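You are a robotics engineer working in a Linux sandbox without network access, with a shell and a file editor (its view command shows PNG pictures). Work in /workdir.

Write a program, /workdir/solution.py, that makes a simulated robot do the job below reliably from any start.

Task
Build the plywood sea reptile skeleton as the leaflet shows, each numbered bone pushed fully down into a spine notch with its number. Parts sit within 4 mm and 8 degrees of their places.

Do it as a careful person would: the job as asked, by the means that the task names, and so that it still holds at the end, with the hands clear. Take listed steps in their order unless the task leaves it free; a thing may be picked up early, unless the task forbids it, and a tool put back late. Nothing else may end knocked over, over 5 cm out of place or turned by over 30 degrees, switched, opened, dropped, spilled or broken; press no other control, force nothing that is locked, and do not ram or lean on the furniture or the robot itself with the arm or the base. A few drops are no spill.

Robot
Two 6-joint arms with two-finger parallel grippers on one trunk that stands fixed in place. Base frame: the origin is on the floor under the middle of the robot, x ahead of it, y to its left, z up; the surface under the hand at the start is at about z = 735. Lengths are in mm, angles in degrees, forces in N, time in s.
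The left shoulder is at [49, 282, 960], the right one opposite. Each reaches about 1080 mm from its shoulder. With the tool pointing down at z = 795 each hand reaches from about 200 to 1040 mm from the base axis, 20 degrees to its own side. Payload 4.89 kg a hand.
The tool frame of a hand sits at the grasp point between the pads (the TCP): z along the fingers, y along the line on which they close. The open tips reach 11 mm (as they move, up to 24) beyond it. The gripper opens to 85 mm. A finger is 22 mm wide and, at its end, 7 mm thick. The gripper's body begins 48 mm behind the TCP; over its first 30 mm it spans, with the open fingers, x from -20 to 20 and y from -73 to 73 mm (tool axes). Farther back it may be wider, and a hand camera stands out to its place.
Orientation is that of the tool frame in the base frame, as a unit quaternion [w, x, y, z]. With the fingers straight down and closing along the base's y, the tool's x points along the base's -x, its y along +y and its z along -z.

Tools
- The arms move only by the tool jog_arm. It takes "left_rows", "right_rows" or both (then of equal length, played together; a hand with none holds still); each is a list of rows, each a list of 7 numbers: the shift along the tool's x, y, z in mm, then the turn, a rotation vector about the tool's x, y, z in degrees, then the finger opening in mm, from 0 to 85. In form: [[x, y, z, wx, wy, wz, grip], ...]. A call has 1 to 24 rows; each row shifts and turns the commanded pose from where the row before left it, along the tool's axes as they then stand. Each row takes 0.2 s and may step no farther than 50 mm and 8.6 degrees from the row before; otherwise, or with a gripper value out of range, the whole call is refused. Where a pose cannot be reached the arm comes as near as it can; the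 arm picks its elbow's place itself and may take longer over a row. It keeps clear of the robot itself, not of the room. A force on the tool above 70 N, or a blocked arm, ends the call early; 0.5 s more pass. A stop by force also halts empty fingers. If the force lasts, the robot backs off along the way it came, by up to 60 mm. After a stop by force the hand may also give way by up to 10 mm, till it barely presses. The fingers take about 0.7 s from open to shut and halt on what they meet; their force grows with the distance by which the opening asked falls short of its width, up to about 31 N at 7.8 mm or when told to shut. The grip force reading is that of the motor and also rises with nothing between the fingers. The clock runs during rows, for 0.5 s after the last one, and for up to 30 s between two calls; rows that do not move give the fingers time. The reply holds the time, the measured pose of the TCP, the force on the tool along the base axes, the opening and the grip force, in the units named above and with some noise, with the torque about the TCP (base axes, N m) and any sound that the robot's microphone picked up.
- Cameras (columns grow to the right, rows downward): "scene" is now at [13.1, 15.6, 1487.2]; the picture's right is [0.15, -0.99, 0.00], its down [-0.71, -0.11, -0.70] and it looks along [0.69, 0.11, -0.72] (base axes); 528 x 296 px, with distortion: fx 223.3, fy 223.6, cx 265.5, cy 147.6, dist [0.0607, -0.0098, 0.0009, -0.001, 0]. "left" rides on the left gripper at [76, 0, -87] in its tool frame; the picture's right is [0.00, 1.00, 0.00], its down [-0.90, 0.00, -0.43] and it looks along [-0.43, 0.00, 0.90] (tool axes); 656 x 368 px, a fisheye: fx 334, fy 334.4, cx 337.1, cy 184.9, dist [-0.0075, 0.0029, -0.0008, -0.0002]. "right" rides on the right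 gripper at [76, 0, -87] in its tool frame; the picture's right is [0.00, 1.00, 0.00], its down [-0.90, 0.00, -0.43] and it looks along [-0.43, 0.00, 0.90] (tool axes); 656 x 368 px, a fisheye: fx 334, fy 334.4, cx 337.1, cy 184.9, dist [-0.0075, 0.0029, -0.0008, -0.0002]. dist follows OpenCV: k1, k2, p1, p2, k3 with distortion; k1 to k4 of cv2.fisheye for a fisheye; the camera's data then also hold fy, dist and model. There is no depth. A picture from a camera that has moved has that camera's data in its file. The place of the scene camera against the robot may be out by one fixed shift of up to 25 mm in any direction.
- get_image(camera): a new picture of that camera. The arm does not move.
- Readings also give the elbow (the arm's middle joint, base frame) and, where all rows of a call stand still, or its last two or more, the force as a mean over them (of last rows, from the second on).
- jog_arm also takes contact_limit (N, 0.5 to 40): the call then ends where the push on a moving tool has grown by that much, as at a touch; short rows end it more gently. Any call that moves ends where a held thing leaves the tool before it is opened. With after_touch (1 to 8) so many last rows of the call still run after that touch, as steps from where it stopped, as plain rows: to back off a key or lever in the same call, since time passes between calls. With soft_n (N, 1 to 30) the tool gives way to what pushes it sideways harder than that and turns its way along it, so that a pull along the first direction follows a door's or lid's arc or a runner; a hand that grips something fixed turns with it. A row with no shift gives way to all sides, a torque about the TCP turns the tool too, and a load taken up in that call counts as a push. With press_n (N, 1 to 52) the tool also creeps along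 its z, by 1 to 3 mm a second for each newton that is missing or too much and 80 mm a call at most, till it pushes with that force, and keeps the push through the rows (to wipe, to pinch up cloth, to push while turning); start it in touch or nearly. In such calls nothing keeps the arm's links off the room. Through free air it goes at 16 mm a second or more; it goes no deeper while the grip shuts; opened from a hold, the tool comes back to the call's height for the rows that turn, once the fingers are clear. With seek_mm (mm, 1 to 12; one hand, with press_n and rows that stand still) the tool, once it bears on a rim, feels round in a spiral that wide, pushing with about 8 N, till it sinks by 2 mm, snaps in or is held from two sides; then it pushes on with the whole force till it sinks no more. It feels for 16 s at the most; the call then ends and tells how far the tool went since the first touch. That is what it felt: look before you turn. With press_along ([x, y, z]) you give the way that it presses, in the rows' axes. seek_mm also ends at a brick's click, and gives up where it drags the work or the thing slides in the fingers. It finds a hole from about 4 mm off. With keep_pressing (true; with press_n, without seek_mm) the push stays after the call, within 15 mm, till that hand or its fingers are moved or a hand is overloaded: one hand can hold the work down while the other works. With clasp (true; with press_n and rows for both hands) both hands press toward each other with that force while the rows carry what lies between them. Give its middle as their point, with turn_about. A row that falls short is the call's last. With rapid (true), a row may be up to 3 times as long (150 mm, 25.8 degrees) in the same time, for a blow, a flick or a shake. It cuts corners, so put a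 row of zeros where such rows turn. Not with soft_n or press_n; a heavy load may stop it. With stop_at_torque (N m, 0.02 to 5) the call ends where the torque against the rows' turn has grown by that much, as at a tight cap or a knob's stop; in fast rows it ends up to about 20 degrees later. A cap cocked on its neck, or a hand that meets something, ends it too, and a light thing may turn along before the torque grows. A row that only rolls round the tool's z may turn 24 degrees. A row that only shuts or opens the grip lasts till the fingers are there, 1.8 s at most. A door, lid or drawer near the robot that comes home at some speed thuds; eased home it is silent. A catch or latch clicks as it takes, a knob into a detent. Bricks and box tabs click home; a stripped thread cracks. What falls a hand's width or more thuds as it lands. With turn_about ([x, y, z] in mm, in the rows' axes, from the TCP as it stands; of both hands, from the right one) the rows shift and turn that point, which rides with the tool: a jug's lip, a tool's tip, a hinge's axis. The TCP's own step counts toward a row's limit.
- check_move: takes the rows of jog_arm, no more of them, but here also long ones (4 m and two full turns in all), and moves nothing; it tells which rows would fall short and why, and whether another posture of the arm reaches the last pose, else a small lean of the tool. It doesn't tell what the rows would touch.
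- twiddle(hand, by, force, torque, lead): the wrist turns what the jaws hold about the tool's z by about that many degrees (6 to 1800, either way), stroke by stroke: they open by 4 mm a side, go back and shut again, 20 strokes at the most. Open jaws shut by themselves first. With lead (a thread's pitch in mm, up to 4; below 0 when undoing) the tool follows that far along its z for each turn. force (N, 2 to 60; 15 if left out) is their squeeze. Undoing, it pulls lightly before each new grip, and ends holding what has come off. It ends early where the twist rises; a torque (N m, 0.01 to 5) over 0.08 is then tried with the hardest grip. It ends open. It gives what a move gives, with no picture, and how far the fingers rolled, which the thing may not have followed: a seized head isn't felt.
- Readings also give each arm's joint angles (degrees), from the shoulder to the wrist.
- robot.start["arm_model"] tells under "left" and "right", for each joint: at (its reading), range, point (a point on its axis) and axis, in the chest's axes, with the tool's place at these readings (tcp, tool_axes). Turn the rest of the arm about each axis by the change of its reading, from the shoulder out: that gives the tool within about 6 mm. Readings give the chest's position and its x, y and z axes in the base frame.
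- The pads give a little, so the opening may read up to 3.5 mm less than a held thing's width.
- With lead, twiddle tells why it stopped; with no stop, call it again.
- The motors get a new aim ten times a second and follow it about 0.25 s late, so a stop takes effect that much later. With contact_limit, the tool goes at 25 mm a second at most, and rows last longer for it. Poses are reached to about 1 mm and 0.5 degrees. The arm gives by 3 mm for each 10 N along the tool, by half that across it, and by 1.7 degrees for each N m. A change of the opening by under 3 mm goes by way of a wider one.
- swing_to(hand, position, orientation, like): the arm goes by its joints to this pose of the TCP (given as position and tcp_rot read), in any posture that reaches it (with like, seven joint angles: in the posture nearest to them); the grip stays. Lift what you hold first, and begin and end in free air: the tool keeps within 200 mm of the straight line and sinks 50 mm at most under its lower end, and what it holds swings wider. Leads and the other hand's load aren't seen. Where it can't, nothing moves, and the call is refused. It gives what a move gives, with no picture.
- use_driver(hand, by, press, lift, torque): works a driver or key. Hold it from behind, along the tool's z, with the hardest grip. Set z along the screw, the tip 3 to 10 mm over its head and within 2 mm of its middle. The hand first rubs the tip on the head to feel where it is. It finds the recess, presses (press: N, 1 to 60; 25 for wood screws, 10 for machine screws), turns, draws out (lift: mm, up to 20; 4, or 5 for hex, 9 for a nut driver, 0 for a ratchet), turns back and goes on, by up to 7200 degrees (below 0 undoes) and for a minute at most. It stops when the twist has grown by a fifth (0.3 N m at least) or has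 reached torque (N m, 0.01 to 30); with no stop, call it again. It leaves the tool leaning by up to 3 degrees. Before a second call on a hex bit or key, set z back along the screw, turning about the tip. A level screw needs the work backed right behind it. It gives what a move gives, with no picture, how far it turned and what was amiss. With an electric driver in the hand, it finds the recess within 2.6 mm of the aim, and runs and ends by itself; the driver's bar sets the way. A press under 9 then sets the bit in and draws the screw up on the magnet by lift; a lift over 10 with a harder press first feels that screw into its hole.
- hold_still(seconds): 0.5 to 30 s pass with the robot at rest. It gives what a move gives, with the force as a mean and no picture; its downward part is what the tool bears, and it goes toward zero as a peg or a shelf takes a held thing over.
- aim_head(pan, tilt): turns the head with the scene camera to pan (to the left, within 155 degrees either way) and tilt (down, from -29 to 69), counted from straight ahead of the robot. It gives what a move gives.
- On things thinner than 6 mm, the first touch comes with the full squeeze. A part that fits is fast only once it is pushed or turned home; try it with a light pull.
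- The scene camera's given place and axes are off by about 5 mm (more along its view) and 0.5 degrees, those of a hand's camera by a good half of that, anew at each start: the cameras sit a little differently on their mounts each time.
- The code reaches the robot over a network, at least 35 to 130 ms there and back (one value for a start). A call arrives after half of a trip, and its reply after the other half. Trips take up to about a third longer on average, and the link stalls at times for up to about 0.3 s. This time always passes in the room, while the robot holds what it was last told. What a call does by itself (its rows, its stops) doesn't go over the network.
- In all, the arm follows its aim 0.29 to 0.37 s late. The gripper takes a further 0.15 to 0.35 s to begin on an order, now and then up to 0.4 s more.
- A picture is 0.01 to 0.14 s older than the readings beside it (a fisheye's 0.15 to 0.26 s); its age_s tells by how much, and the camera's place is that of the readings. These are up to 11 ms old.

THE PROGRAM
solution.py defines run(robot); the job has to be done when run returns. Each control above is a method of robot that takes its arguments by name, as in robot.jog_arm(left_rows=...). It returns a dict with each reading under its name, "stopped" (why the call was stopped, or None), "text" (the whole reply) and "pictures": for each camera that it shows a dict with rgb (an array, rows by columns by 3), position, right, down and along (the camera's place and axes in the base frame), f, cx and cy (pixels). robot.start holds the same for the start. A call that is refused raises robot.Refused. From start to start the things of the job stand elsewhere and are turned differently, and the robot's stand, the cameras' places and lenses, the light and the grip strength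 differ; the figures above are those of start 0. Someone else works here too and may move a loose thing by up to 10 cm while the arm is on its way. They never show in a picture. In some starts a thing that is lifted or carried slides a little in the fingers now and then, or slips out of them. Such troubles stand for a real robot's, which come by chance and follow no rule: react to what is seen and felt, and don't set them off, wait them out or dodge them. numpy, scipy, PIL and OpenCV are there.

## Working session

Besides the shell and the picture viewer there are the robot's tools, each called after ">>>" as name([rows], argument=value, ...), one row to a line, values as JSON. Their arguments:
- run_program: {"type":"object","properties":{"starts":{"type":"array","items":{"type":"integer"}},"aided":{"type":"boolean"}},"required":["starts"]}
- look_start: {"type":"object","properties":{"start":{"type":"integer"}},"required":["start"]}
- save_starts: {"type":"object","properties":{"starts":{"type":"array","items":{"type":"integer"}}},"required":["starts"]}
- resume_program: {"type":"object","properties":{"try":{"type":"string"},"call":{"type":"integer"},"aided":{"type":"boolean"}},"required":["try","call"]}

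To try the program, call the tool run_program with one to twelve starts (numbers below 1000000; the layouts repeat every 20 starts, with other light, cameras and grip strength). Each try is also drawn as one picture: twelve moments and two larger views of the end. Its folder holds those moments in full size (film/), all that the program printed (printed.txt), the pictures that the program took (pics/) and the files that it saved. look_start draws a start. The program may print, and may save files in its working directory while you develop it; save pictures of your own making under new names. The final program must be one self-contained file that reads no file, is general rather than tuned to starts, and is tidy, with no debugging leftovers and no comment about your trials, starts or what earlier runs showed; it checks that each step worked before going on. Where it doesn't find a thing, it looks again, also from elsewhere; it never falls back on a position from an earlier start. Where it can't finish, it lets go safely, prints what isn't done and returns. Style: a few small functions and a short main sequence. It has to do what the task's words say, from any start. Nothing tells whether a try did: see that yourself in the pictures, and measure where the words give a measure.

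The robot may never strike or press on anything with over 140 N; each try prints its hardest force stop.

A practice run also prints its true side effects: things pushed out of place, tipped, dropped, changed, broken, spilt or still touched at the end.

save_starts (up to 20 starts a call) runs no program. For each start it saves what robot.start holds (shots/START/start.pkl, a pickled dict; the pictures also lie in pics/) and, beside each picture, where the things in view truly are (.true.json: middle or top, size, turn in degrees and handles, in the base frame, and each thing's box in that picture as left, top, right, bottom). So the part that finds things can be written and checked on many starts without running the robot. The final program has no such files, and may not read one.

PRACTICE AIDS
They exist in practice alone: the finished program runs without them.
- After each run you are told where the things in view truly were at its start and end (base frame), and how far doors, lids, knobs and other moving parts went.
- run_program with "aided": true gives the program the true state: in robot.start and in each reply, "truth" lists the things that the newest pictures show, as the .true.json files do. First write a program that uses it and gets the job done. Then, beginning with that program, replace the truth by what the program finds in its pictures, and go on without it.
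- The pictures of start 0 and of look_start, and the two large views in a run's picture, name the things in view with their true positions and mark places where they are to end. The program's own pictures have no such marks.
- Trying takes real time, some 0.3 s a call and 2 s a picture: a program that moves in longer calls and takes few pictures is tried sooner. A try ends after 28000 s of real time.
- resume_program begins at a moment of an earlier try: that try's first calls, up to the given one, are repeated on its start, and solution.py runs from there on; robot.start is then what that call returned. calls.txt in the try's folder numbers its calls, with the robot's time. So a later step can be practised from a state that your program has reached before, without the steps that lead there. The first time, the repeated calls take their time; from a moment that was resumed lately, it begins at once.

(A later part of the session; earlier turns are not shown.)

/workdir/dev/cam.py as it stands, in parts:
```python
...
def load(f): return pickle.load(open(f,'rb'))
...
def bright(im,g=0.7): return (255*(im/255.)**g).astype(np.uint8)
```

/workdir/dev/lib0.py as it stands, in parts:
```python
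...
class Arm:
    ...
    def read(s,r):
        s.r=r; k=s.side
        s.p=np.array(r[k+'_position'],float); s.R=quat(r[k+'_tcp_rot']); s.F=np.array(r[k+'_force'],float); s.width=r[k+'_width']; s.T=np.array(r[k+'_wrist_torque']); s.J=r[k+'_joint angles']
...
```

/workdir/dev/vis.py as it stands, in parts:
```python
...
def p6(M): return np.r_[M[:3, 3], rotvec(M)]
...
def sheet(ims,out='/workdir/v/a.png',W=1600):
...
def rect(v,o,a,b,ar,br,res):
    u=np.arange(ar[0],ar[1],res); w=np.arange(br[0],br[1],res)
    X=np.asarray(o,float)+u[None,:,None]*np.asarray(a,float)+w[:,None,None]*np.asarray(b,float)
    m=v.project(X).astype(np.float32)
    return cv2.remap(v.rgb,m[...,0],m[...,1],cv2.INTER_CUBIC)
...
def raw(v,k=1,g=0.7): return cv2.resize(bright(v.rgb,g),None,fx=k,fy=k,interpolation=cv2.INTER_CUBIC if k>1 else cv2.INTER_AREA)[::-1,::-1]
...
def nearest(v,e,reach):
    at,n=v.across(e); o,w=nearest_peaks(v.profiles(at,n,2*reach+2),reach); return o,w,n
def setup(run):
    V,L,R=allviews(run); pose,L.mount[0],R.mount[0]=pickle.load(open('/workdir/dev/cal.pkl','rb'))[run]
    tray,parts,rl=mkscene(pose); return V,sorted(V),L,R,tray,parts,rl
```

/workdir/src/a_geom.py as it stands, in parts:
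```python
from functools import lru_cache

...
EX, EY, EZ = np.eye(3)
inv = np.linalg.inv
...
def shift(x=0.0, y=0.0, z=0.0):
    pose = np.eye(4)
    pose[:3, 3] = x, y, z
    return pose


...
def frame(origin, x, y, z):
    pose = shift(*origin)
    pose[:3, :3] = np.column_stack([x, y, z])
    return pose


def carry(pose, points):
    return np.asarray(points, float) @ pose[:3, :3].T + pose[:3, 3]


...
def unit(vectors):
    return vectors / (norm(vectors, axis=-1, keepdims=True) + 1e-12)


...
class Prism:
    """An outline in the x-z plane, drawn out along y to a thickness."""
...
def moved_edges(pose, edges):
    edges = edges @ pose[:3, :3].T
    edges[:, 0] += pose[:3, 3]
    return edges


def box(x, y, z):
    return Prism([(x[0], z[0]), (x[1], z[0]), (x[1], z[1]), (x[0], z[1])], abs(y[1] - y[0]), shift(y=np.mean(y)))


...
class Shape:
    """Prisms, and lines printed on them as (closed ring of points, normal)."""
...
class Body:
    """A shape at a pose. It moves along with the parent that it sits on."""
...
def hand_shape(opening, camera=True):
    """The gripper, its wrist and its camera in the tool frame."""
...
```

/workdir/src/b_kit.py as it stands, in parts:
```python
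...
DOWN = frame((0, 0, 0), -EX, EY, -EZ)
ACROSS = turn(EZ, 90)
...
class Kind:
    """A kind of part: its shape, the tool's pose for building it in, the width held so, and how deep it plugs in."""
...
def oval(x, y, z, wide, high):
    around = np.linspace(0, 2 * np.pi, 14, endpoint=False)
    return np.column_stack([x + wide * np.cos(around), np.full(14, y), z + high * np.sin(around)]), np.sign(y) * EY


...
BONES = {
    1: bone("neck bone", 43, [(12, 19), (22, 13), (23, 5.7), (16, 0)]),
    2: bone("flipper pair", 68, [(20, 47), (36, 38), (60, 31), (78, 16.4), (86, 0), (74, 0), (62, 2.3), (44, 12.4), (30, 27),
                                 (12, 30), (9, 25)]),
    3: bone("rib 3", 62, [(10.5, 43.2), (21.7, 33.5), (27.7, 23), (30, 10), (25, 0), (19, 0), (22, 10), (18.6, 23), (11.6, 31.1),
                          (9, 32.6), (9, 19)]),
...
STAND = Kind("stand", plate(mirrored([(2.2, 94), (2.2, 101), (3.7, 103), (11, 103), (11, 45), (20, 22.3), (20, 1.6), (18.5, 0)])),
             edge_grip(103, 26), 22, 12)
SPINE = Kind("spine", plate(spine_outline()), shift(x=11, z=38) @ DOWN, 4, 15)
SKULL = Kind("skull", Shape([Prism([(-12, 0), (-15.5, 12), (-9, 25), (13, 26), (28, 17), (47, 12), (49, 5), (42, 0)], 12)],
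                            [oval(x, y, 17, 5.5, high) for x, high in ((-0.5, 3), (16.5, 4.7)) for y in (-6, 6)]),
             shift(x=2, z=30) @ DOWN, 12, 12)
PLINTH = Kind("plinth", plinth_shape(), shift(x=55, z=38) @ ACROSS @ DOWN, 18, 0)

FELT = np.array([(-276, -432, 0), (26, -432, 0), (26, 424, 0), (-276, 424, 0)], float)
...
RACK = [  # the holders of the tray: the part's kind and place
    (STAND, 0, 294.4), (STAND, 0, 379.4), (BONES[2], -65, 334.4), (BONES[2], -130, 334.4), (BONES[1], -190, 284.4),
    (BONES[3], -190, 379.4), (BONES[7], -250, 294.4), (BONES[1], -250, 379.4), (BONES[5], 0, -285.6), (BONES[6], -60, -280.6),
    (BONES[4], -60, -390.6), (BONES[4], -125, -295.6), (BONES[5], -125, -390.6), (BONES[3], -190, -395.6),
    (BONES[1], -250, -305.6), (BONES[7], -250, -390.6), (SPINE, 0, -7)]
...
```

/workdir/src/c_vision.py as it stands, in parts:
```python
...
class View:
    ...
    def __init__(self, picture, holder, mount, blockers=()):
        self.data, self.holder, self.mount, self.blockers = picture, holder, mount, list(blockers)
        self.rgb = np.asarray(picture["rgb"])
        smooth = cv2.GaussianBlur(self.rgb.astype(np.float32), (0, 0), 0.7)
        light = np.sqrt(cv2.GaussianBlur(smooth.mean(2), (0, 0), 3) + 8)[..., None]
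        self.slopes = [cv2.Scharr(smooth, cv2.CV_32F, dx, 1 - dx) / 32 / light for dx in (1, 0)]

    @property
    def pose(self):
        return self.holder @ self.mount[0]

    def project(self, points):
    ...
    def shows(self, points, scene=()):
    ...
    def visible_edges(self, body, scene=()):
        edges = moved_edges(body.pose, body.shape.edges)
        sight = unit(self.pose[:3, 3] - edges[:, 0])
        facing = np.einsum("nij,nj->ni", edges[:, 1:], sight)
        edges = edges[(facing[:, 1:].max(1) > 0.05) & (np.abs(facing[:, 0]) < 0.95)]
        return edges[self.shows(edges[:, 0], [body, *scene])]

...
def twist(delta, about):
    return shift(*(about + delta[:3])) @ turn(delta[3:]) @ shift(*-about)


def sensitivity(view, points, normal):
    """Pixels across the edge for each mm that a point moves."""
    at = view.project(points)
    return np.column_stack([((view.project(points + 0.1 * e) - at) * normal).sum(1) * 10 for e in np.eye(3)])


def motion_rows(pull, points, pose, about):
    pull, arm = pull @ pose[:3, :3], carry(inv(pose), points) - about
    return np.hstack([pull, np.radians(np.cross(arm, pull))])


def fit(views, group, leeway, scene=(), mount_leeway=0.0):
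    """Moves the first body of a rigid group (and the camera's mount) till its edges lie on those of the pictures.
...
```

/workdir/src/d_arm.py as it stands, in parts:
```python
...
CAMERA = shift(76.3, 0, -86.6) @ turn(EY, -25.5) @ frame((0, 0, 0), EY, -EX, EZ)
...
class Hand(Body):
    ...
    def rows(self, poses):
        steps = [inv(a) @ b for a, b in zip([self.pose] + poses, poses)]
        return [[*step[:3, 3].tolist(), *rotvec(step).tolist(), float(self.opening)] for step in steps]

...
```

View /workdir/v/a.png

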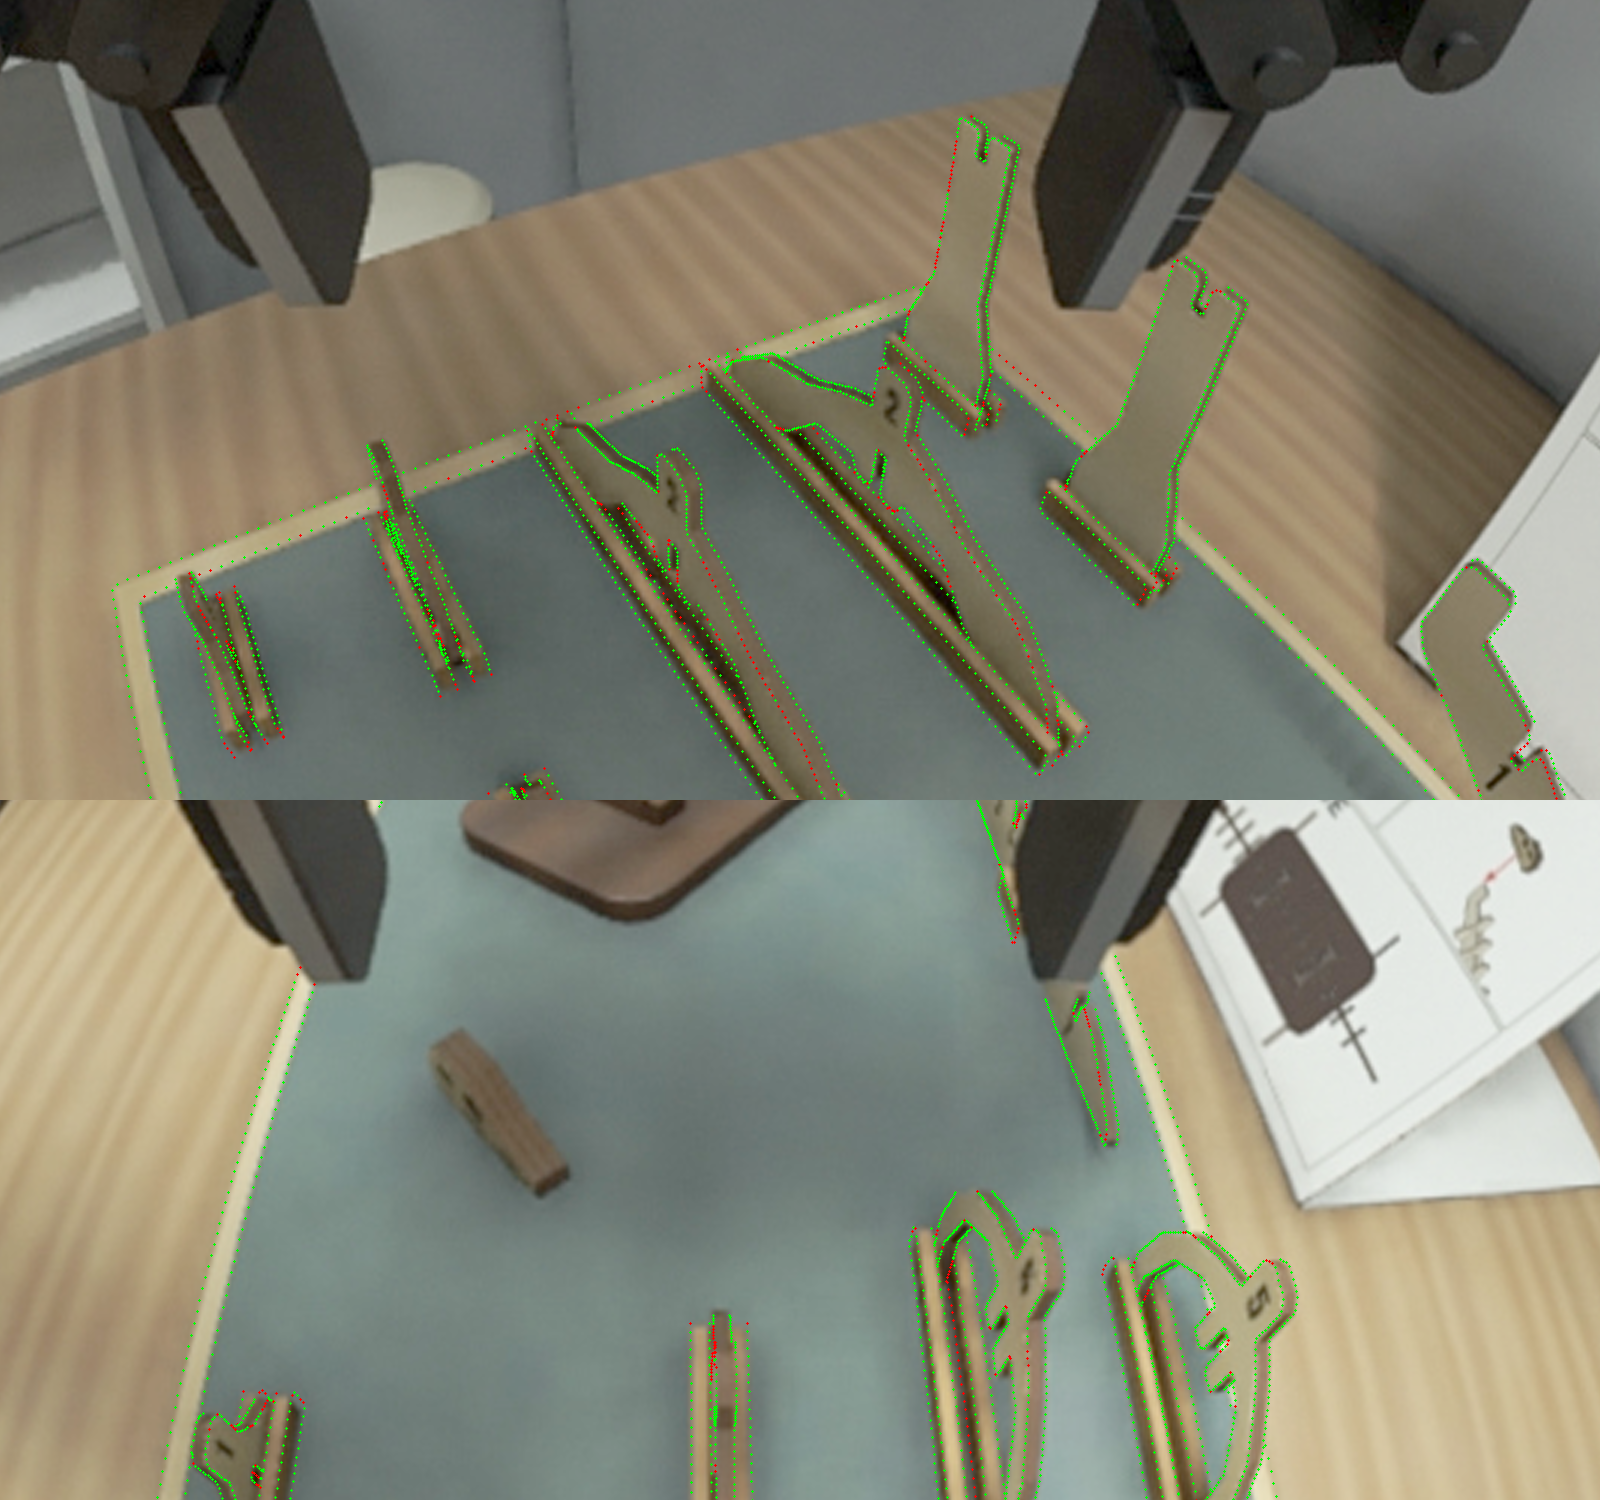

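```bash
cd /workdir && cat > dev/ba.py <<'E'
from vis import *
from scipy.spatial import cKDTree
import scipy.sparse as sp
class BA:
    """generic: blocks of unknowns by name"""
    def __init__(s): s.idx={}; s.n=0; s.rows=[]; s.prior={}; s.off=[]; s.w=[]; s.m=0
    def col(s,name,spread,cur=0):
        spread=np.atleast_1d(spread)
        if name not in s.idx: s.idx[name]=np.arange(s.n,s.n+len(spread)); s.n+=len(spread); s.prior[name]=(np.array(spread,float),np.broadcast_to(cur,len(spread)))
        return s.idx[name]
    def add(s,blocks,off,w):
        k=len(off)
        for c,J in blocks: s.rows.append((np.repeat(np.arange(s.m,s.m+k),len(c)),np.tile(c,k),np.asarray(J).ravel()))
        s.off.append(off); s.w.append(w); s.m+=k
    def solve(s,reach):
        i,j,v=(np.concatenate(x) for x in zip(*s.rows)); A=sp.csr_matrix((v,(i,j)),shape=(s.m,s.n)); off=np.concatenate(s.off); w=np.concatenate(s.w)
        t=w/(reach*reach+2*off**2); H=(A.T@sp.diags(t)@A).toarray(); g=A.T@(t*off)
        for n,(sd,cur) in s.prior.items(): H[s.idx[n],s.idx[n]]+=1/sd**2; g[s.idx[n]]-=cur/sd**2
        x=np.linalg.solve(H,g); s.share=w.mean(); s.rms=np.sqrt((w*off**2).sum()/w.sum()); s.H=H
        return {n:x[i] for n,i in s.idx.items()}
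def dshape(make,P,names):
    """shape and d(points)/d(param)"""
    S=make(P); D={}
    for n in names:
        Q=dict(P); Q[n]=P[n]+0.004; E=make(Q).edges
        key=lambda E:np.hstack([E[:,0],E[:,1]*2,E[:,2]*2])
        d,k=cKDTree(key(E)).query(key(S.edges)); dd=(E[k,0]-S.edges[:,0])/0.004; dd[d>0.05]=0
        if np.abs(dd).max()>1e-3: D[n]=dd
    S.D=D; return S
def vis_idx(v,b,scene):
    edges=moved_edges(b.pose,b.shape.edges); sight=unit(v.pose[:3,3]-edges[:,0]); facing=np.einsum("nij,nj->ni",edges[:,1:],sight)
    i=np.flatnonzero((facing[:,1:].max(1)>0.05)&(np.abs(facing[:,0])<0.95)); i=i[v.shows(edges[i,0],[b,*scene])]
    return i,edges[i]
E
cat > dev/t17.py <<'E'
from ba import *
P=dict(ri=2.6,ro=7.6,rh=10,ov=1.5,s0=-89,s1=-59,s2=52,s3=82,fx0=-276,fx1=26,fy0=-432,fy1=424,tx0=-285,tx1=35,ty0=-442,ty1=434,th=-9)
def mkrail(kind):
    def f(P):
        spans=((P['s0'],P['s1']),(P['s2'],P['s3'])) if kind is SPINE else ((kind.shape.prisms[0].low[0]-P['ov'],kind.shape.prisms[0].high[0]+P['ov']),)
        return Shape([box(sp_,(s*P['ri'],s*P['ro']),(0,P['rh'])) for sp_ in spans for s in (1,-1)],gap=2.5)
    return f
def mktray(P):
    F=np.array([(P['fx0'],P['fy0'],0),(P['fx1'],P['fy0'],0),(P['fx1'],P['fy1'],0),(P['fx0'],P['fy1'],0)],float)
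    return Shape([box((P['tx0'],P['tx1']),(P['ty0'],P['ty1']),(P['th'],0))],[(F,EZ)],gap=4)
runs={r:setup(r) for r in ('012_start3','012_start27','012_start34')}
XY=np.array([(x,y) for k,x,y in RACK],float); XY0=XY.copy(); loose={}; INTR=len(sys.argv)>1; intr={}
for it,reach in enumerate((2,1.5,1.2,1,1,1,1)):
    RS={k:dshape(mkrail(k),P,['ri','ro','rh','ov','s0','s1','s2','s3']) for k in set(k for k,_,_ in RACK)}; TS=dshape(mktray,P,[n for n in P if n[0] in 'ft']); B=BA()
    for r,(V,ks,L,R,tray,parts,rl) in runs.items():
        tray.shape=TS
        for j,(p,q,(k,_,_)) in enumerate(zip(parts,rl,RACK)): q.shape=RS[k]; q.local=shift(*XY[j],0)@ACROSS; p.local=q.local@twist(loose.get((r,j),np.zeros(6)),np.zeros(3)); p.j=q.j=j
        scene=[tray]+rl+parts
        for kk in ks[:20]:
            v=V[kk]
            for b in scene:
                i,e=vis_idx(v,b,scene)
                if len(i)<3: continue
                o,w,n=nearest(v,e,reach); pull=sensitivity(v,e[:,0],n)
                bl=[(B.col((r,'tray'),[9,9,9,1,1,1]),motion_rows(pull,e[:,0],tray.pose,np.zeros(3))),(B.col((r,v.side),[9,9,9,1,1,1]),-motion_rows(pull,e[:,0],v.pose,np.zeros(3)))]
                if INTR:
                    at=v.project(e[:,0])-(v.data['cx'],v.data['cy']); bl.append((B.col((r,v.side,'i'),[5,3,3],intr.get((r,v.side,'i'),0)),np.column_stack([(at*n).sum(1)/v.data['f'],n])))
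                if b is not tray: bl.append((B.col(('xy',b.j),[1,1],XY[b.j]-XY0[b.j]),(pull@tray.pose[:3,:3])[:,:2]))
                if b in parts: bl.append((B.col((r,b.j),[.1,.1,.01,1,.05,.1],loose.get((r,b.j),0)),motion_rows(pull,e[:,0],b.pose,np.zeros(3))))
                for nme,D in getattr(b.shape,'D',{}).items(): bl.append((B.col(nme,2),((pull@b.pose[:3,:3])*D[i]).sum(1)))
                B.add(bl,o,w)
    x=B.solve(reach); print(it,round(B.share,3),round(B.rms,3))
    for n,d in x.items():
        if n in P: P[n]+=d[0]
        elif n[0]=='xy': XY[n[1]]+=d
        elif n[-1]=='i':
            intr[n]=intr.get(n,0)+d
            for v in runs[n[0]][0].values():
                if v.side==n[1]: v.data['f']+=d[0]; v.data['fy']+=d[0]; v.data['cx']+=d[1]; v.data['cy']+=d[2]
        elif n[1]=='tray': t=runs[n[0]][4]; t.pose=t.pose@twist(d,np.zeros(3))
        elif n[1] in ('left','right'): h=runs[n[0]][2+(n[1]=='right')]; h.mount[0]=h.mount[0]@twist(d,np.zeros(3))
        else: loose[n]=loose.get(n,0)+d
print({k:round(float(v),2) for k,v in P.items()}); print(XY.T); print(intr)
for r,(V,ks,L,R,tray,parts,rl) in runs.items():
    print(r,p6(tray.pose),p6(inv(CAMERA)@L.mount[0]),p6(inv(CAMERA)@R.mount[0])); print(' lean',np.array([loose[r,j][3] for j in range(17)])); print(' x',np.array([loose[r,j][0] for j in range(17)]))
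E
time python3 dev/t17.py > /tmp/a.txt & python3 dev/t17.py i > /tmp/b.txt; wait; cat /tmp/a.txt /tmp/b.txt
```

```text
Shell command timed out.
Tool interaction exceeded 880.0 seconds.
```

```bash

```

```text
(no output)
```

```bash
cd /workdir && cat /tmp/a.txt /tmp/b.txt; free -m; ps aux | grep python | head -5
```

```text
               total        used        free      shared  buff/cache   available
Mem:            3987         249        3841          13          41        3738
Swap:              0           0           0
agent     3102  0.0  0.0   4320  2684 ?        S    20:19   0:00 grep python
```

```bash
cd /workdir && python3 - <<'E'
s=open('src/c_vision.py').read()
s=s.replace('''        self.rgb = np.asarray(picture["rgb"])
        smooth =''','''        self.rgb = np.asarray(picture["rgb"])

    @cached_property
    def slopes(self):
        smooth =''').replace("        self.slopes = [cv2","        return [cv2")
open('src/c_vision.py','w').write(s)
s=open('src/a_geom.py').read().replace("import lru_cache","import cached_property, lru_cache"); open('src/a_geom.py','w').write(s)
E
cat > py <<'E'
#!/bin/bash
ulimit -d 3200000; exec timeout ${T:-500} python3 "$@"
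E
chmod +x py; time ./py dev/t17.py
```

```text
0 0.801 0.856
1 0.78 0.66
2 0.746 0.584
3 0.716 0.519
4 0.717 0.516
5 0.718 0.515
6 0.718 0.515
{'ri': 2.69, 'ro': 7.22, 'rh': 10.37, 'ov': 1.22, 's0': -86.89, 's1': -56.19, 's2': 53.01, 's3': 84.76, 'fx0': -276.82, 'fx1': 26.61, 'fy0': -433.5, 'fy1': 422.09, 'tx0': -284.37, 'tx1': 33.97, 'ty0': -444.86, 'ty1': 433.25, 'th': -9.83}
[[  -0.07   -0.05  -65.05 -130.   -189.94 -190.1  -249.97 -249.86   -0.02  -59.98  -59.99 -124.97 -125.01 -189.97 -250.03 -250.     -0.  ]
 [ 294.37  379.11  334.31  334.29  284.46  379.34  294.26  379.23 -285.68 -280.61 -390.61 -295.6  -390.55 -395.36 -305.92 -390.96   -5.69]]
{}
012_start3 [745.93 -33.52 744.25   0.02  -0.03   0.45] [-0.24  1.8   2.19 -0.13  0.04 -0.35] [-0.05 -2.06 -5.27  0.12 -0.09  0.01]
 lean [-0.02 -0.04  0.27  0.12  0.16  0.13 -0.12 -0.14  0.09  0.14  0.12  0.02  0.08 -0.06 -0.19  0.07 -0.42]
 x [-0.06 -0.04 -0.05  0.   -0.04 -0.03 -0.02  0.01 -0.02 -0.01 -0.02  0.04  0.04  0.03 -0.03  0.02  0.04]
012_start27 [785.06 -67.6  744.09   0.04   0.01   0.8 ] [ 4.44 -1.71 -1.29 -0.23  0.25  0.05] [-3.92 -2.57 -2.27 -0.19  0.01  0.03]
 lean [ 0.09 -0.05  0.31  0.32  0.25  0.3  -0.15 -0.33  0.08  0.15 -0.04  0.05  0.01 -0.06 -0.25 -0.12 -0.39]
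 x [ 0.11  0.01 -0.01 -0.02  0.09  0.01 -0.02 -0.01  0.01 -0.05  0.01 -0.07 -0.08 -0.08 -0.   -0.02 -0.04]
012_start34 [752.44 107.53 744.31   0.04  -0.09   0.72] [ 1.79 -1.32  3.    0.19 -0.18  0.12] [ 1.03  0.07 -1.24  0.14 -0.15  0.21]
 lean [ 0.06  0.06  0.33  0.29  0.19  0.38 -0.    0.13  0.11  0.12  0.06 -0.02  0.11 -0.04  0.07  0.04 -0.34]
 x [-0.02 -0.01 -0.04 -0.02  0.    0.    0.   -0.02  0.1   0.07 -0.02  0.02  0.05  0.09  0.07  0.02  0.  ]
real	2m30.090s
user	2m17.948s
sys	0m12.007s
```

```bash
cd /workdir && python3 - <<'E'
s=open('src/b_kit.py').read()
a=s.index('FELT = ')
s=s[:a]+'''FELT = np.array([(-276.7, -427.8, 0), (26.7, -427.8, 0), (26.7, 427.8, 0), (-276.7, 427.8, 0)])
TRAY = Shape([box((-284.3, 34.3), (-439, 439), (-9.5, 0))], [(FELT, EZ)], gap=4)
TABLE = Shape([box((-900, 500), (-1100, 1100), (-60, -9))], gap=60)
LEAFLET = Shape([Prism([(62, -9), (190, 290), (330, 290), (330, -9)], 480)], gap=10)
RACK = [  # the holders of the tray: the part's kind and place
    (STAND, 0, 300), (STAND, 0, 385), (BONES[2], -65, 340), (BONES[2], -130, 340), (BONES[1], -190, 290), (BONES[3], -190, 385),
    (BONES[7], -250, 300), (BONES[1], -250, 385), (BONES[5], 0, -280), (BONES[6], -60, -275), (BONES[4], -60, -385),
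    (BONES[4], -125, -290), (BONES[5], -125, -385), (BONES[3], -190, -390), (BONES[1], -250, -300), (BONES[7], -250, -385),
    (SPINE, 0, 0)]


def rails(kind):
    """The pairs of rails that a part stands between, in the part's frame."""
    spans = ((-86, -55), (54, 85)) if kind is SPINE else ((kind.shape.low[0] - 1.2, kind.shape.high[0] + 1.2),)
    return Shape([box(span, (s * 2.7, s * 7.25), (0, 10.3)) for span in spans for s in (1, -1)], gap=2.5)
'''
open('src/b_kit.py','w').write(s)
E
cat > dev/t18.py <<'E'
from vis import *
cal=pickle.load(open('dev/cal.pkl','rb'))
for run in cal:
    V,ks,L,R,tray,parts,rl=setup(run); scene=[tray]+rl+parts
    if len(sys.argv)>1: tray.pose=tray.pose@shift(y=-5.6)
    for h,U in ((L,ks[2:11]),(R,ks[11:20]),(L,ks[2:11])):
        s=fit([V[k] for k in U],scene,[1,1,1,.1,.1,.1],mount_leeway=[3,3,4,.3,.3,.3]); print(h.side,round(s,3),p6(tray.pose),p6(inv(CAMERA)@h.mount[0]))
    cal[run]=tray.pose,L.mount[0],R.mount[0]; p=tray.pose
    for k in ks[2:20]:
        v=V[k]; s=fit([v],scene,[2,2,2,.001,.001,.001]); print('  ',k,v.side,round(s,2),p6(inv(p)@tray.pose)[:3],np.array(v.data['position'])-(v.holder@CAMERA)[:3,3],v.holder[:3,3]); tray.pose=p
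pickle.dump(cal,open('dev/cal.pkl','wb'))
E
time ./py dev/t18.py 1
```

```text
left 0.745 [746.   -39.3  743.89   0.08  -0.02   0.45] [-0.39  1.96  2.24 -0.1   0.06 -0.35]
right 0.75 [745.85 -39.   744.35   0.02   0.04   0.47] [-0.01 -1.85 -5.39  0.14 -0.08 -0.  ]
left 0.745 [746.   -39.3  743.88   0.08  -0.02   0.45] [-0.39  1.96  2.24 -0.1   0.06 -0.35]
   10 left 0.75 [ 0.05  0.13 -0.31] [-1.16  0.14 -0.07] [611.6 294.8 947.1]
   13 left 0.74 [ 0.12  0.05 -0.13] [-1.37  0.16  0.23] [588.3 297.7 903.2]
   16 left 0.74 [ 0.08  0.12 -0.08] [-1.29 -0.16  0.06] [586.2 243.2 919.2]
   19 left 0.74 [-0.03 -0.1  -0.02] [-1.09  0.39  0.16] [614.6 243.4 923.4]
   22 left 0.76 [ 0.   -0.12 -0.12] [-1.21  0.08  0.26] [593.8 120.7 911.9]
   25 left 0.77 [ 0.03 -0.01 -0.09] [-1.24  0.41  0.29] [697.8  64.4 921.1]
   28 left 0.76 [-0.05 -0.    0.71] [-1.29  0.21  0.03] [415.3  84.5 945.2]
   31 left 0.77 [-0.09  0.03  0.51] [-1.2   0.2  -0.05] [483.3 215.  936.2]
   34 left 0.71 [-0.81 -1.08  0.91] [-1.02  0.24  0.24] [391.6  87.1 944.7]
   38 right 0.75 [-0.14  0.22  1.06] [-0.47 -0.32 -0.48] [ 617.4 -366.5  948. ]
   41 right 0.74 [0.06 0.36 0.89] [-0.42 -0.27 -0.54] [ 591.4 -362.7  903.5]
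   44 right 0.78 [-0.04  0.32  0.8 ] [-0.34 -0.12 -0.55] [ 589.8 -312.9  917.8]
   47 right 0.77 [-0.12 -0.01  1.  ] [-0.65 -0.12 -0.18] [ 618.8 -313.4  925.1]
   50 right 0.72 [-0.17  0.44  0.74] [-0.49 -0.49 -0.2 ] [ 593.1 -185.4  909.6]
   53 right 0.76 [-0.02  0.47  0.42] [-0.46 -0.11 -0.32] [ 699.8 -136.3  920.6]
   56 right 0.73 [-0.4   0.08  0.32] [-0.11  0.05 -0.21] [ 415.8 -154.9  945. ]
   59 right 0.8 [-0.15  0.42  1.38] [-0.43 -0.02 -0.44] [ 486.9 -286.3  936.8]
   62 right 0.72 [-0.31  0.8   0.97] [-1.01 -0.23 -0.45] [ 393.6 -157.8  942.7]
left 0.685 [785.23 -73.23 743.78   0.08   0.05   0.81] [ 4.31 -1.36 -1.26 -0.16  0.28  0.04]
right 0.719 [785.06 -73.28 744.34   0.06   0.06   0.81] [-4.01 -2.22 -2.46 -0.14  0.02  0.03]
left 0.683 [785.23 -73.23 743.78   0.08   0.06   0.81] [ 4.31 -1.37 -1.26 -0.16  0.28  0.04]
   10 left 0.7 [-0.01  0.16 -0.04] [-0.43 -1.22  0.08] [649.3 255.7 943.7]
   13 left 0.7 [ 0.26  0.05 -0.22] [-0.71 -1.3   0.31] [625.3 254.1 903.2]
   16 left 0.69 [-0.05 -0.1   0.03] [-0.71 -1.16 -0.17] [621.8 203.3 917.7]
   19 left 0.72 [-0.01  0.13 -0.08] [-0.6  -1.37 -0.2 ] [652.7 202.7 923.3]
   22 left 0.66 [-0.04 -0.45 -0.13] [-0.74 -1.32  0.17] [630.9  78.  909.7]
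   25 left 0.73 [ 0.04 -0.08  0.12] [-0.91 -1.26  0.15] [737.   26.  918.5]
   28 left 0.68 [-0.04 -0.21  0.26] [-0.52 -1.07 -0.12] [455.  38. 941.]
   31 left 0.69 [-0.14  0.11  0.27] [-0.58 -1.24  0.19] [520.4 171.8 929.1]
   34 left 0.6 [-0.5  -0.92  0.43] [-0.81 -1.24  0.22] [430.1  46.4 936.5]
   38 right 0.72 [-0.26 -0.16  0.79] [-0.36 -0.48 -0.34] [ 656.7 -400.5  939.5]
   41 right 0.73 [-0.14 -0.07  0.7 ] [-0.15 -0.44 -0.63] [ 631.1 -402.7  906.6]
   44 right 0.75 [-0.18  0.13  0.76] [-0.25 -0.6  -0.56] [ 630.4 -351.   915.7]
   47 right 0.73 [-0.25 -0.04  0.77] [-0.02 -0.86 -0.13] [ 659.4 -349.1  925.5]
   50 right 0.7 [-0.14 -0.12  0.53] [-0.12 -0.39 -0.17] [ 633.2 -222.7  912.8]
   53 right 0.75 [-0.07 -0.12  0.35] [-0.13 -0.45 -0.31] [ 738.8 -172.5  919.4]
   56 right 0.67 [ 0.36  0.11 -0.13] [-0.29 -0.33 -0.12] [ 457.1 -193.2  943.7]
   59 right 0.75 [-0.45  0.2   1.09] [-0.12 -0.46 -0.17] [ 525.7 -322.7  936. ]
   62 right 0.69 [-0.99  0.85  0.92] [ 0.03 -0.6  -0.27] [ 437.8 -194.5  944.9]
left 0.685 [752.86 101.89 744.56   0.05  -0.02   0.78] [ 1.61 -1.01  2.83  0.19 -0.12  0.07]
right 0.759 [752.38 102.1  744.11   0.    -0.03   0.74] [ 1.13  0.07 -1.24  0.15 -0.16  0.19]
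left 0.685 [752.85 101.9  744.55   0.05  -0.02   0.78] [ 1.62 -1.01  2.83  0.19 -0.12  0.07]
   10 left 0.69 [ 0.01  0.08 -0.08] [-0.79 -0.15 -0.15] [619.2 434.9 951.8]
   13 left 0.71 [ 0.2   0.07 -0.11] [-1.28  0.15  0.39] [589.7 435.1 909.3]
   16 left 0.68 [-0.08 -0.25 -0.05] [-0.96  0.11  0.15] [588.9 384.  923.3]
   19 left 0.7 [-0.02  0.   -0.14] [-0.85 -0.18  0.04] [620.4 384.  927.9]
   22 left 0.66 [-0.03  0.14 -0.04] [-1.08 -0.21  0.1 ] [599.3 258.4 916. ]
   25 left 0.72 [ 0.01  0.14 -0.29] [-0.89 -0.2  -0.08] [704.6 206.4 921.5]
   28 left 0.7 [-0.22  0.01  0.61] [-1.01 -0.24  0.17] [422.2 221.7 948.8]
   31 left 0.75 [ 0.09 -0.15  0.05] [-1.03  0.21  0.28] [488.4 351.5 937.6]
   34 left 0.62 [-0.46 -1.01  0.87] [-1.49 -0.12 -0.27] [399.9 224.3 947.3]
   38 right 0.76 [-0.58  0.1  -0.36] [-0.38 -0.09  0.07] [ 626.1 -226.5  950.7]
   41 right 0.77 [-0.51  0.37 -0.57] [-0.43  0.01 -0.07] [ 597.9 -220.4  904.7]
   44 right 0.78 [-0.67  0.28 -0.28] [-0.08 -0.24  0.03] [ 597.5 -174.9  917.7]
   47 right 0.77 [-0.71  0.28 -0.29] [-0.41 -0.22 -0.28] [ 626.7 -171.2  927.4]
   50 right 0.75 [-0.42  0.25 -0.23] [-0.64 -0.14 -0.3 ] [602.  -45.6 913.5]
   53 right 0.76 [-0.64 -0.16 -0.19] [-0.04 -0.21  0.04] [706.    5.4 920.2]
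   56 right 0.72 [ 0.01  0.17 -0.9 ] [-0.41 -0.23 -0.09] [424.6 -15.  944.5]
   59 right 0.81 [-0.72  0.16  0.11] [-0.15 -0.19 -0.29] [ 492.9 -147.2  937.4]
   62 right 0.74 [-1.3   1.11  0.42] [-0.31  0.01 -0.06] [402.4 -18.2 945. ]
real	1m40.170s
user	1m57.002s
sys	0m3.891s
```

```bash
cd /workdir && cat > dev/t19.py <<'E'
from vis import *
V,ks,L,R,tray,parts,rl=setup('012_start3')
sk=Body(SKULL.shape,V[76].holder@inv(SKULL.grip)); U=[V[k] for k in (76,79,82,85,88,91)]
print(fit(U,[sk],[1,1,1,1,1,1]),p6(inv(V[76].holder@inv(SKULL.grip))@sk.pose)); M=sk.pose
ims=[]
for k in (79,82,85):
    im=rect(V[k],M[:3,3],M[:3,0],M[:3,1],(-20,55),(-10,10),0.1); im=bright(im,0.45)
    for x in range(-20,55,5): im[:8+8*(x==0),(x+20)*10]=(255,255,0)
    for y in range(-10,10,2): im[(y+10)*10,:8+8*(y==0)]=(255,255,0)
    ims.append(im)
side=np.sign(carry(inv(M),V[88].pose[:3,3])[1])
for k in (88,82,91):
    im=rect(V[k],carry(M,(0,6*side,0)),M[:3,0],-M[:3,2],(-20,55),(-30,5),0.1); im=bright(im,0.8)
    cv2.polylines(im,[np.round((SKULL.shape.prisms[0].outline*(1,-1)+(20,30))*10).astype(np.int32)],True,(255,0,0),1)
    for x in range(-20,55,5): im[:8+8*(x==0),(x+20)*10]=(255,255,0)
    ims.append(im)
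sheet(ims)
E
./py dev/t19.py
```

```text
0.7629600420537788 [ 0.45  0.35  0.03 -0.86  0.52  0.21]
```

View /workdir/v/a.png

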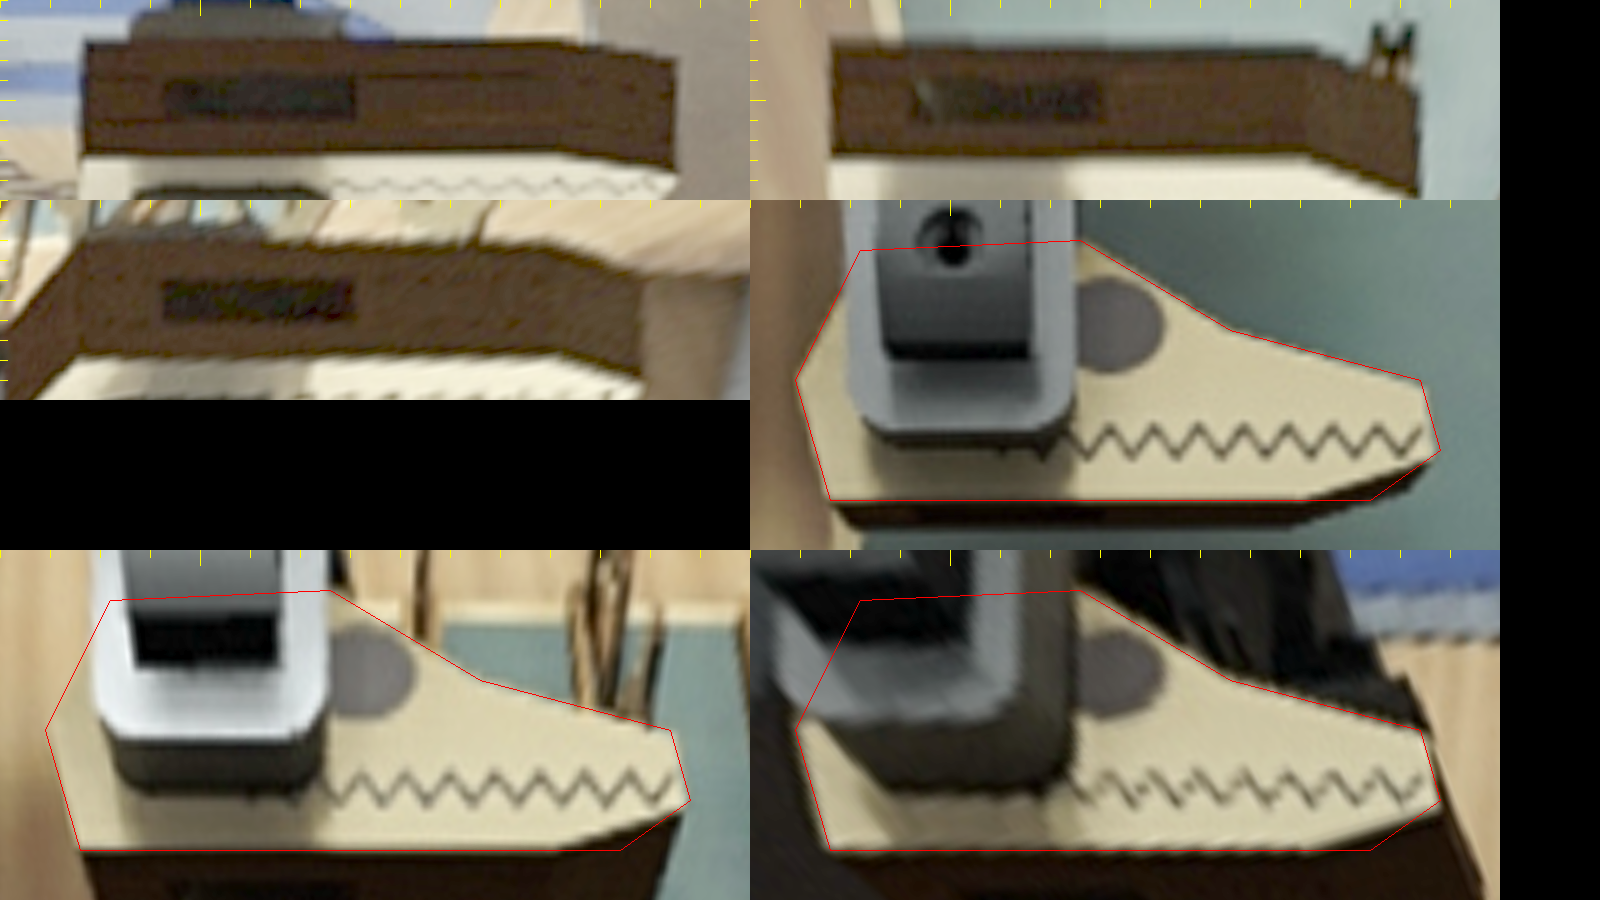

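```bash
cd /workdir && python3 - <<'E'
s=open('src/b_kit.py').read()
a=s.index('SKULL = '); b=s.index('PLINTH = ')
s=s[:a]+'''SKULL = Kind("skull", Shape([Prism([(-18, 0), (-21.5, 12), (-15, 25), (7, 26), (22, 17), (41, 12), (42.5, 4.5), (30, 0)], 12)],
                            [oval(x, y, 17.3, 5.5, high) for x, high in ((-6.5, 3), (10, 4.7)) for y in (-6, 6)]),
             shift(x=0, z=33) @ DOWN, 12, 14)
'''+s[b:]
open('src/b_kit.py','w').write(s)
E
cat > dev/t20.py <<'E'
from vis import *
V,ks,L,R,tray,parts,rl=setup('012_start3')
hb=Body(hand_shape(12),V[76].holder); ims=[]
for k in (79,85,88,91):
    v=V[k]; v.blockers=[]; im=raw(v,1.2,0.6).copy()[::-1,::-1].copy()
    for pr in hb.shape.prisms:
        e=moved_edges(hb.pose,pr.edges(1.5)); 
        for p in v.project(e[:,0])*1.2: cv2.circle(im,tuple(int(x) for x in p),0,(255,0,0),-1)
    ims.append(im[::-1,::-1])
sheet(ims)
E
./py dev/t20.py
```

```text
(no output)
```

View /workdir/v/a.png

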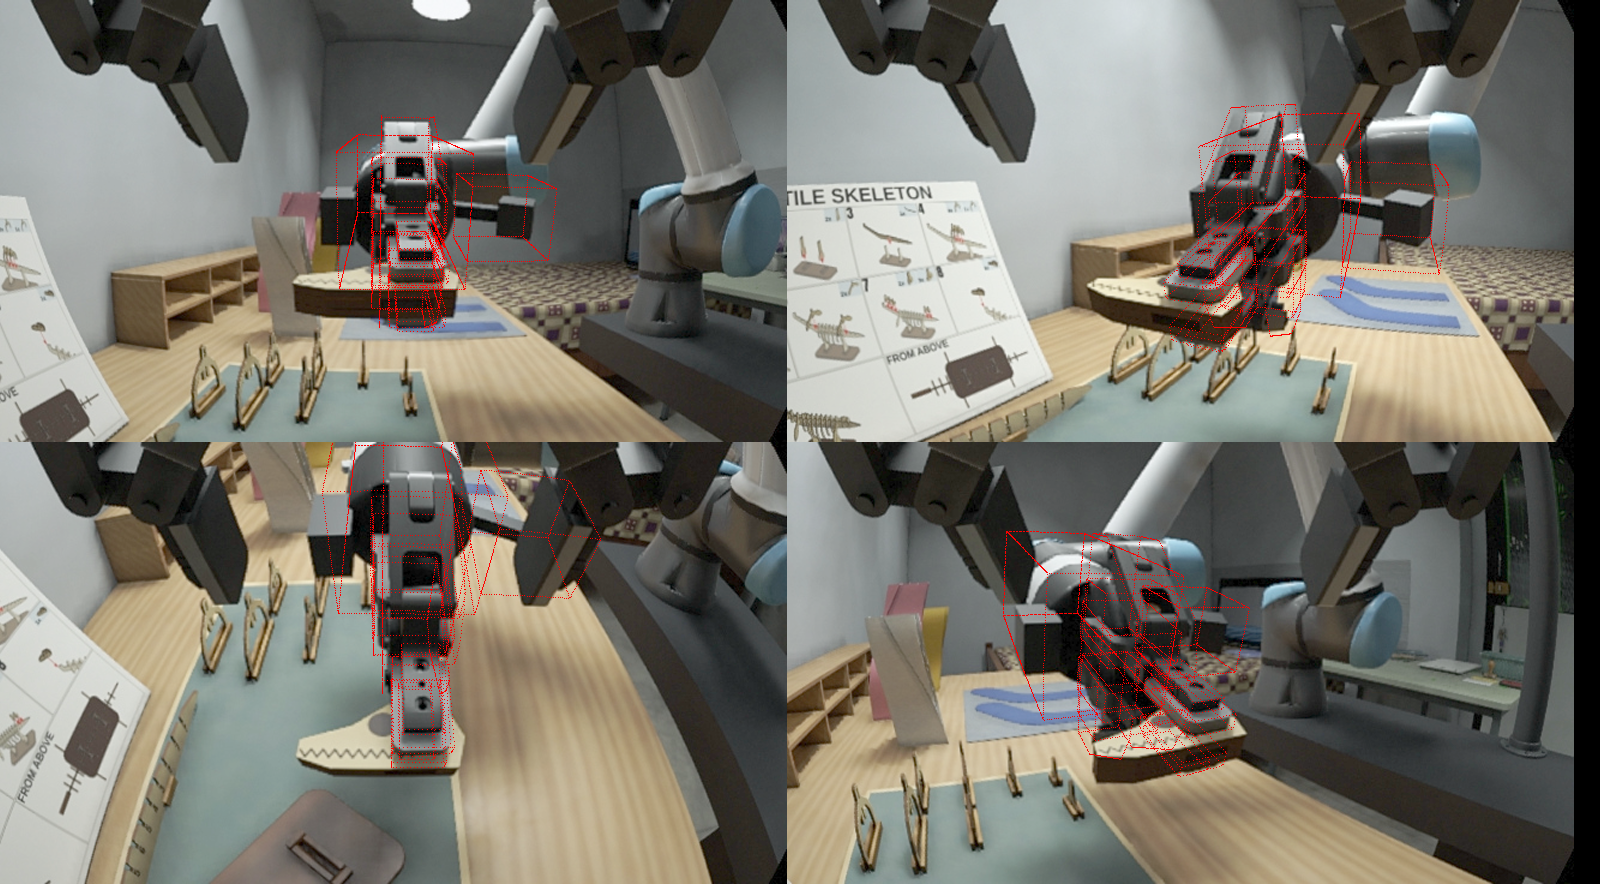

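```bash
cd /workdir && ./py - <<'E'
import pickle,numpy as np
np.set_printoptions(suppress=True,precision=2,linewidth=190)
for s in (0,7):
    S=pickle.load(open(f'shots/{s}/start.pkl','rb'))
    print({k:v for k,v in S.items() if k not in('pictures','arm_model','text','truth') and ('chest' in k or 'joint' in k or 'elbow' in k or 'position' in k)})
    for side in ('left','right')[:2-s//7]:
        m=S['arm_model'][side]; print(side,type(m))
        if isinstance(m,dict):
            for k,v in m.items():
                if isinstance(v,list) and isinstance(v[0],dict):
                    for j in v: print('  ',j)
                else: print(' ',k,v)
print([ (s,pickle.load(open(f'shots/{s}/start.pkl','rb'))['chest position']) for s in range(0,20,3)])
E
```

```text
{'left_position': [652.2, 236.8, 1039.6], 'left_joint angles': [4.7, 16.8, 0.0, 85.8, 102.6, 90.0, 4.7], 'left_elbow': [180.3, 404.0, 1367.3], 'right_position': [523.9, -199.4, 1029.8], 'right_joint angles': [10.3, 2.7, 0.0, 104.0, 106.7, 90.0, 10.3], 'right_elbow': [78.9, -409.1, 1384.9], 'chest position': [0.1, 0.0, 960.2], 'chest axes': [[1.0, 0.0, 0.0], [0.0, 1.0, 0.0], [0.0, 0.0, 1.0]]}
left <class 'dict'>
  at [4.71, 16.77, 0.0, 85.8, 102.57, 90.0, 4.7]
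  range [[-170.0, 170.0], [-95.0, 112.0], [0.0, 0.0], [2.0, 164.0], [-66.0, 273.0], [-170.0, 170.0], [-175.0, 175.0]]
  point [[60.0, 420.0, 0.0], [48.7, 282.5, 0.0], [48.7, 282.5, 0.0], [181.6, 403.0, 406.9], [562.9, 371.6, 321.6], [552.5, 245.0, 321.6], [652.2, 236.8, 221.6]]
  axis [[0.0, 0.0, -1.0], [0.082, 0.9966, 0.0], [0.0, 0.0, 0.0], [0.082, 0.9966, 0.0], [-0.082, -0.9966, 0.0], [0.9966, -0.082, -0.0001], [0.0001, 0.0, 1.0]]
  slides [False, False, False, False, False, False, False]
  tcp [652.2, 236.8, 79.6]
  tool_axes [[-1.0, 0.0, 0.0001], [0.0, 1.0, 0.0], [-0.0001, 0.0, -1.0]]
right <class 'dict'>
  at [10.3, 2.74, 0.0, 103.96, 106.7, 90.0, 10.3]
  range [[-170.0, 170.0], [-95.0, 112.0], [0.0, 0.0], [2.0, 164.0], [-66.0, 273.0], [-170.0, 170.0], [-175.0, 175.0]]
  point [[60.0, -420.0, 0.0], [35.3, -284.2, 0.0], [35.3, -284.2, 0.0], [78.7, -409.5, 424.5], [448.2, -342.3, 311.9], [425.4, -217.4, 311.9], [523.8, -199.5, 211.9]]
  axis [[0.0, 0.0, 1.0], [-0.1788, 0.9839, 0.0], [0.0, 0.0, 0.0], [-0.1788, 0.9839, 0.0], [0.1788, -0.9839, 0.0], [-0.9839, -0.1788, 0.0], [0.0, 0.0, -1.0]]
  slides [False, False, False, False, False, False, False]
  tcp [523.8, -199.5, 69.9]
  tool_axes [[-1.0, -0.0001, 0.0], [-0.0001, 1.0, 0.0], [0.0, 0.0, -1.0]]
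{'left_position': [560.1, 24.5, 1050.0], 'left_joint angles': [26.2, 18.9, 0.0, 81.4, 100.3, 90.0, 26.2], 'left_elbow': [182.3, 352.7, 1363.7], 'right_position': [517.5, -418.9, 987.7], 'right_joint angles': [-16.9, -3.1, 0.0, 116.3, 113.2, 90.0, -16.9], 'right_elbow': [38.5, -406.4, 1383.7], 'chest position': [0.1, -0.2, 960.1], 'chest axes': [[1.0, 0.0004, 0.0], [-0.0004, 1.0, 0.0], [0.0, 0.0, 1.0]]}
left <class 'dict'>
  at [26.21, 18.89, 0.0, 81.43, 100.31, 89.99, 26.23]
  range [[-170.0, 170.0], [-95.0, 112.0], [0.0, 0.0], [2.0, 164.0], [-66.0, 273.0], [-170.0, 170.0], [-175.0, 175.0]]
  point [[60.0, 420.0, 0.0], [-0.9, 296.2, 0.0], [-0.9, 296.2, 0.0], [180.3, 353.0, 402.1], [526.4, 182.6, 332.0], [470.3, 68.7, 332.0], [560.0, 24.5, 232.0]]
  axis [[0.0, 0.0, -1.0], [0.4416, 0.8972, 0.0], [0.0, 0.0, 0.0], [0.4416, 0.8972, 0.0], [-0.4416, -0.8972, 0.0], [0.8972, -0.4416, 0.0001], [0.0, 0.0001, 1.0]]
  slides [False, False, False, False, False, False, False]
  tcp [560.0, 24.5, 89.9]
  tool_axes [[-1.0, -0.0004, 0.0], [-0.0004, 1.0, -0.0001], [0.0, -0.0001, -1.0]]
[(0, [0.1, 0.0, 960.2]), (3, [0.1, -0.0, 960.1]), (6, [-0.0, 0.0, 960.1]), (9, [0.0, -0.1, 960.1]), (12, [0.0, 0.1, 959.9]), (15, [-0.0, -0.1, 960.1]), (18, [-0.1, 0.1, 960.1])]
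```

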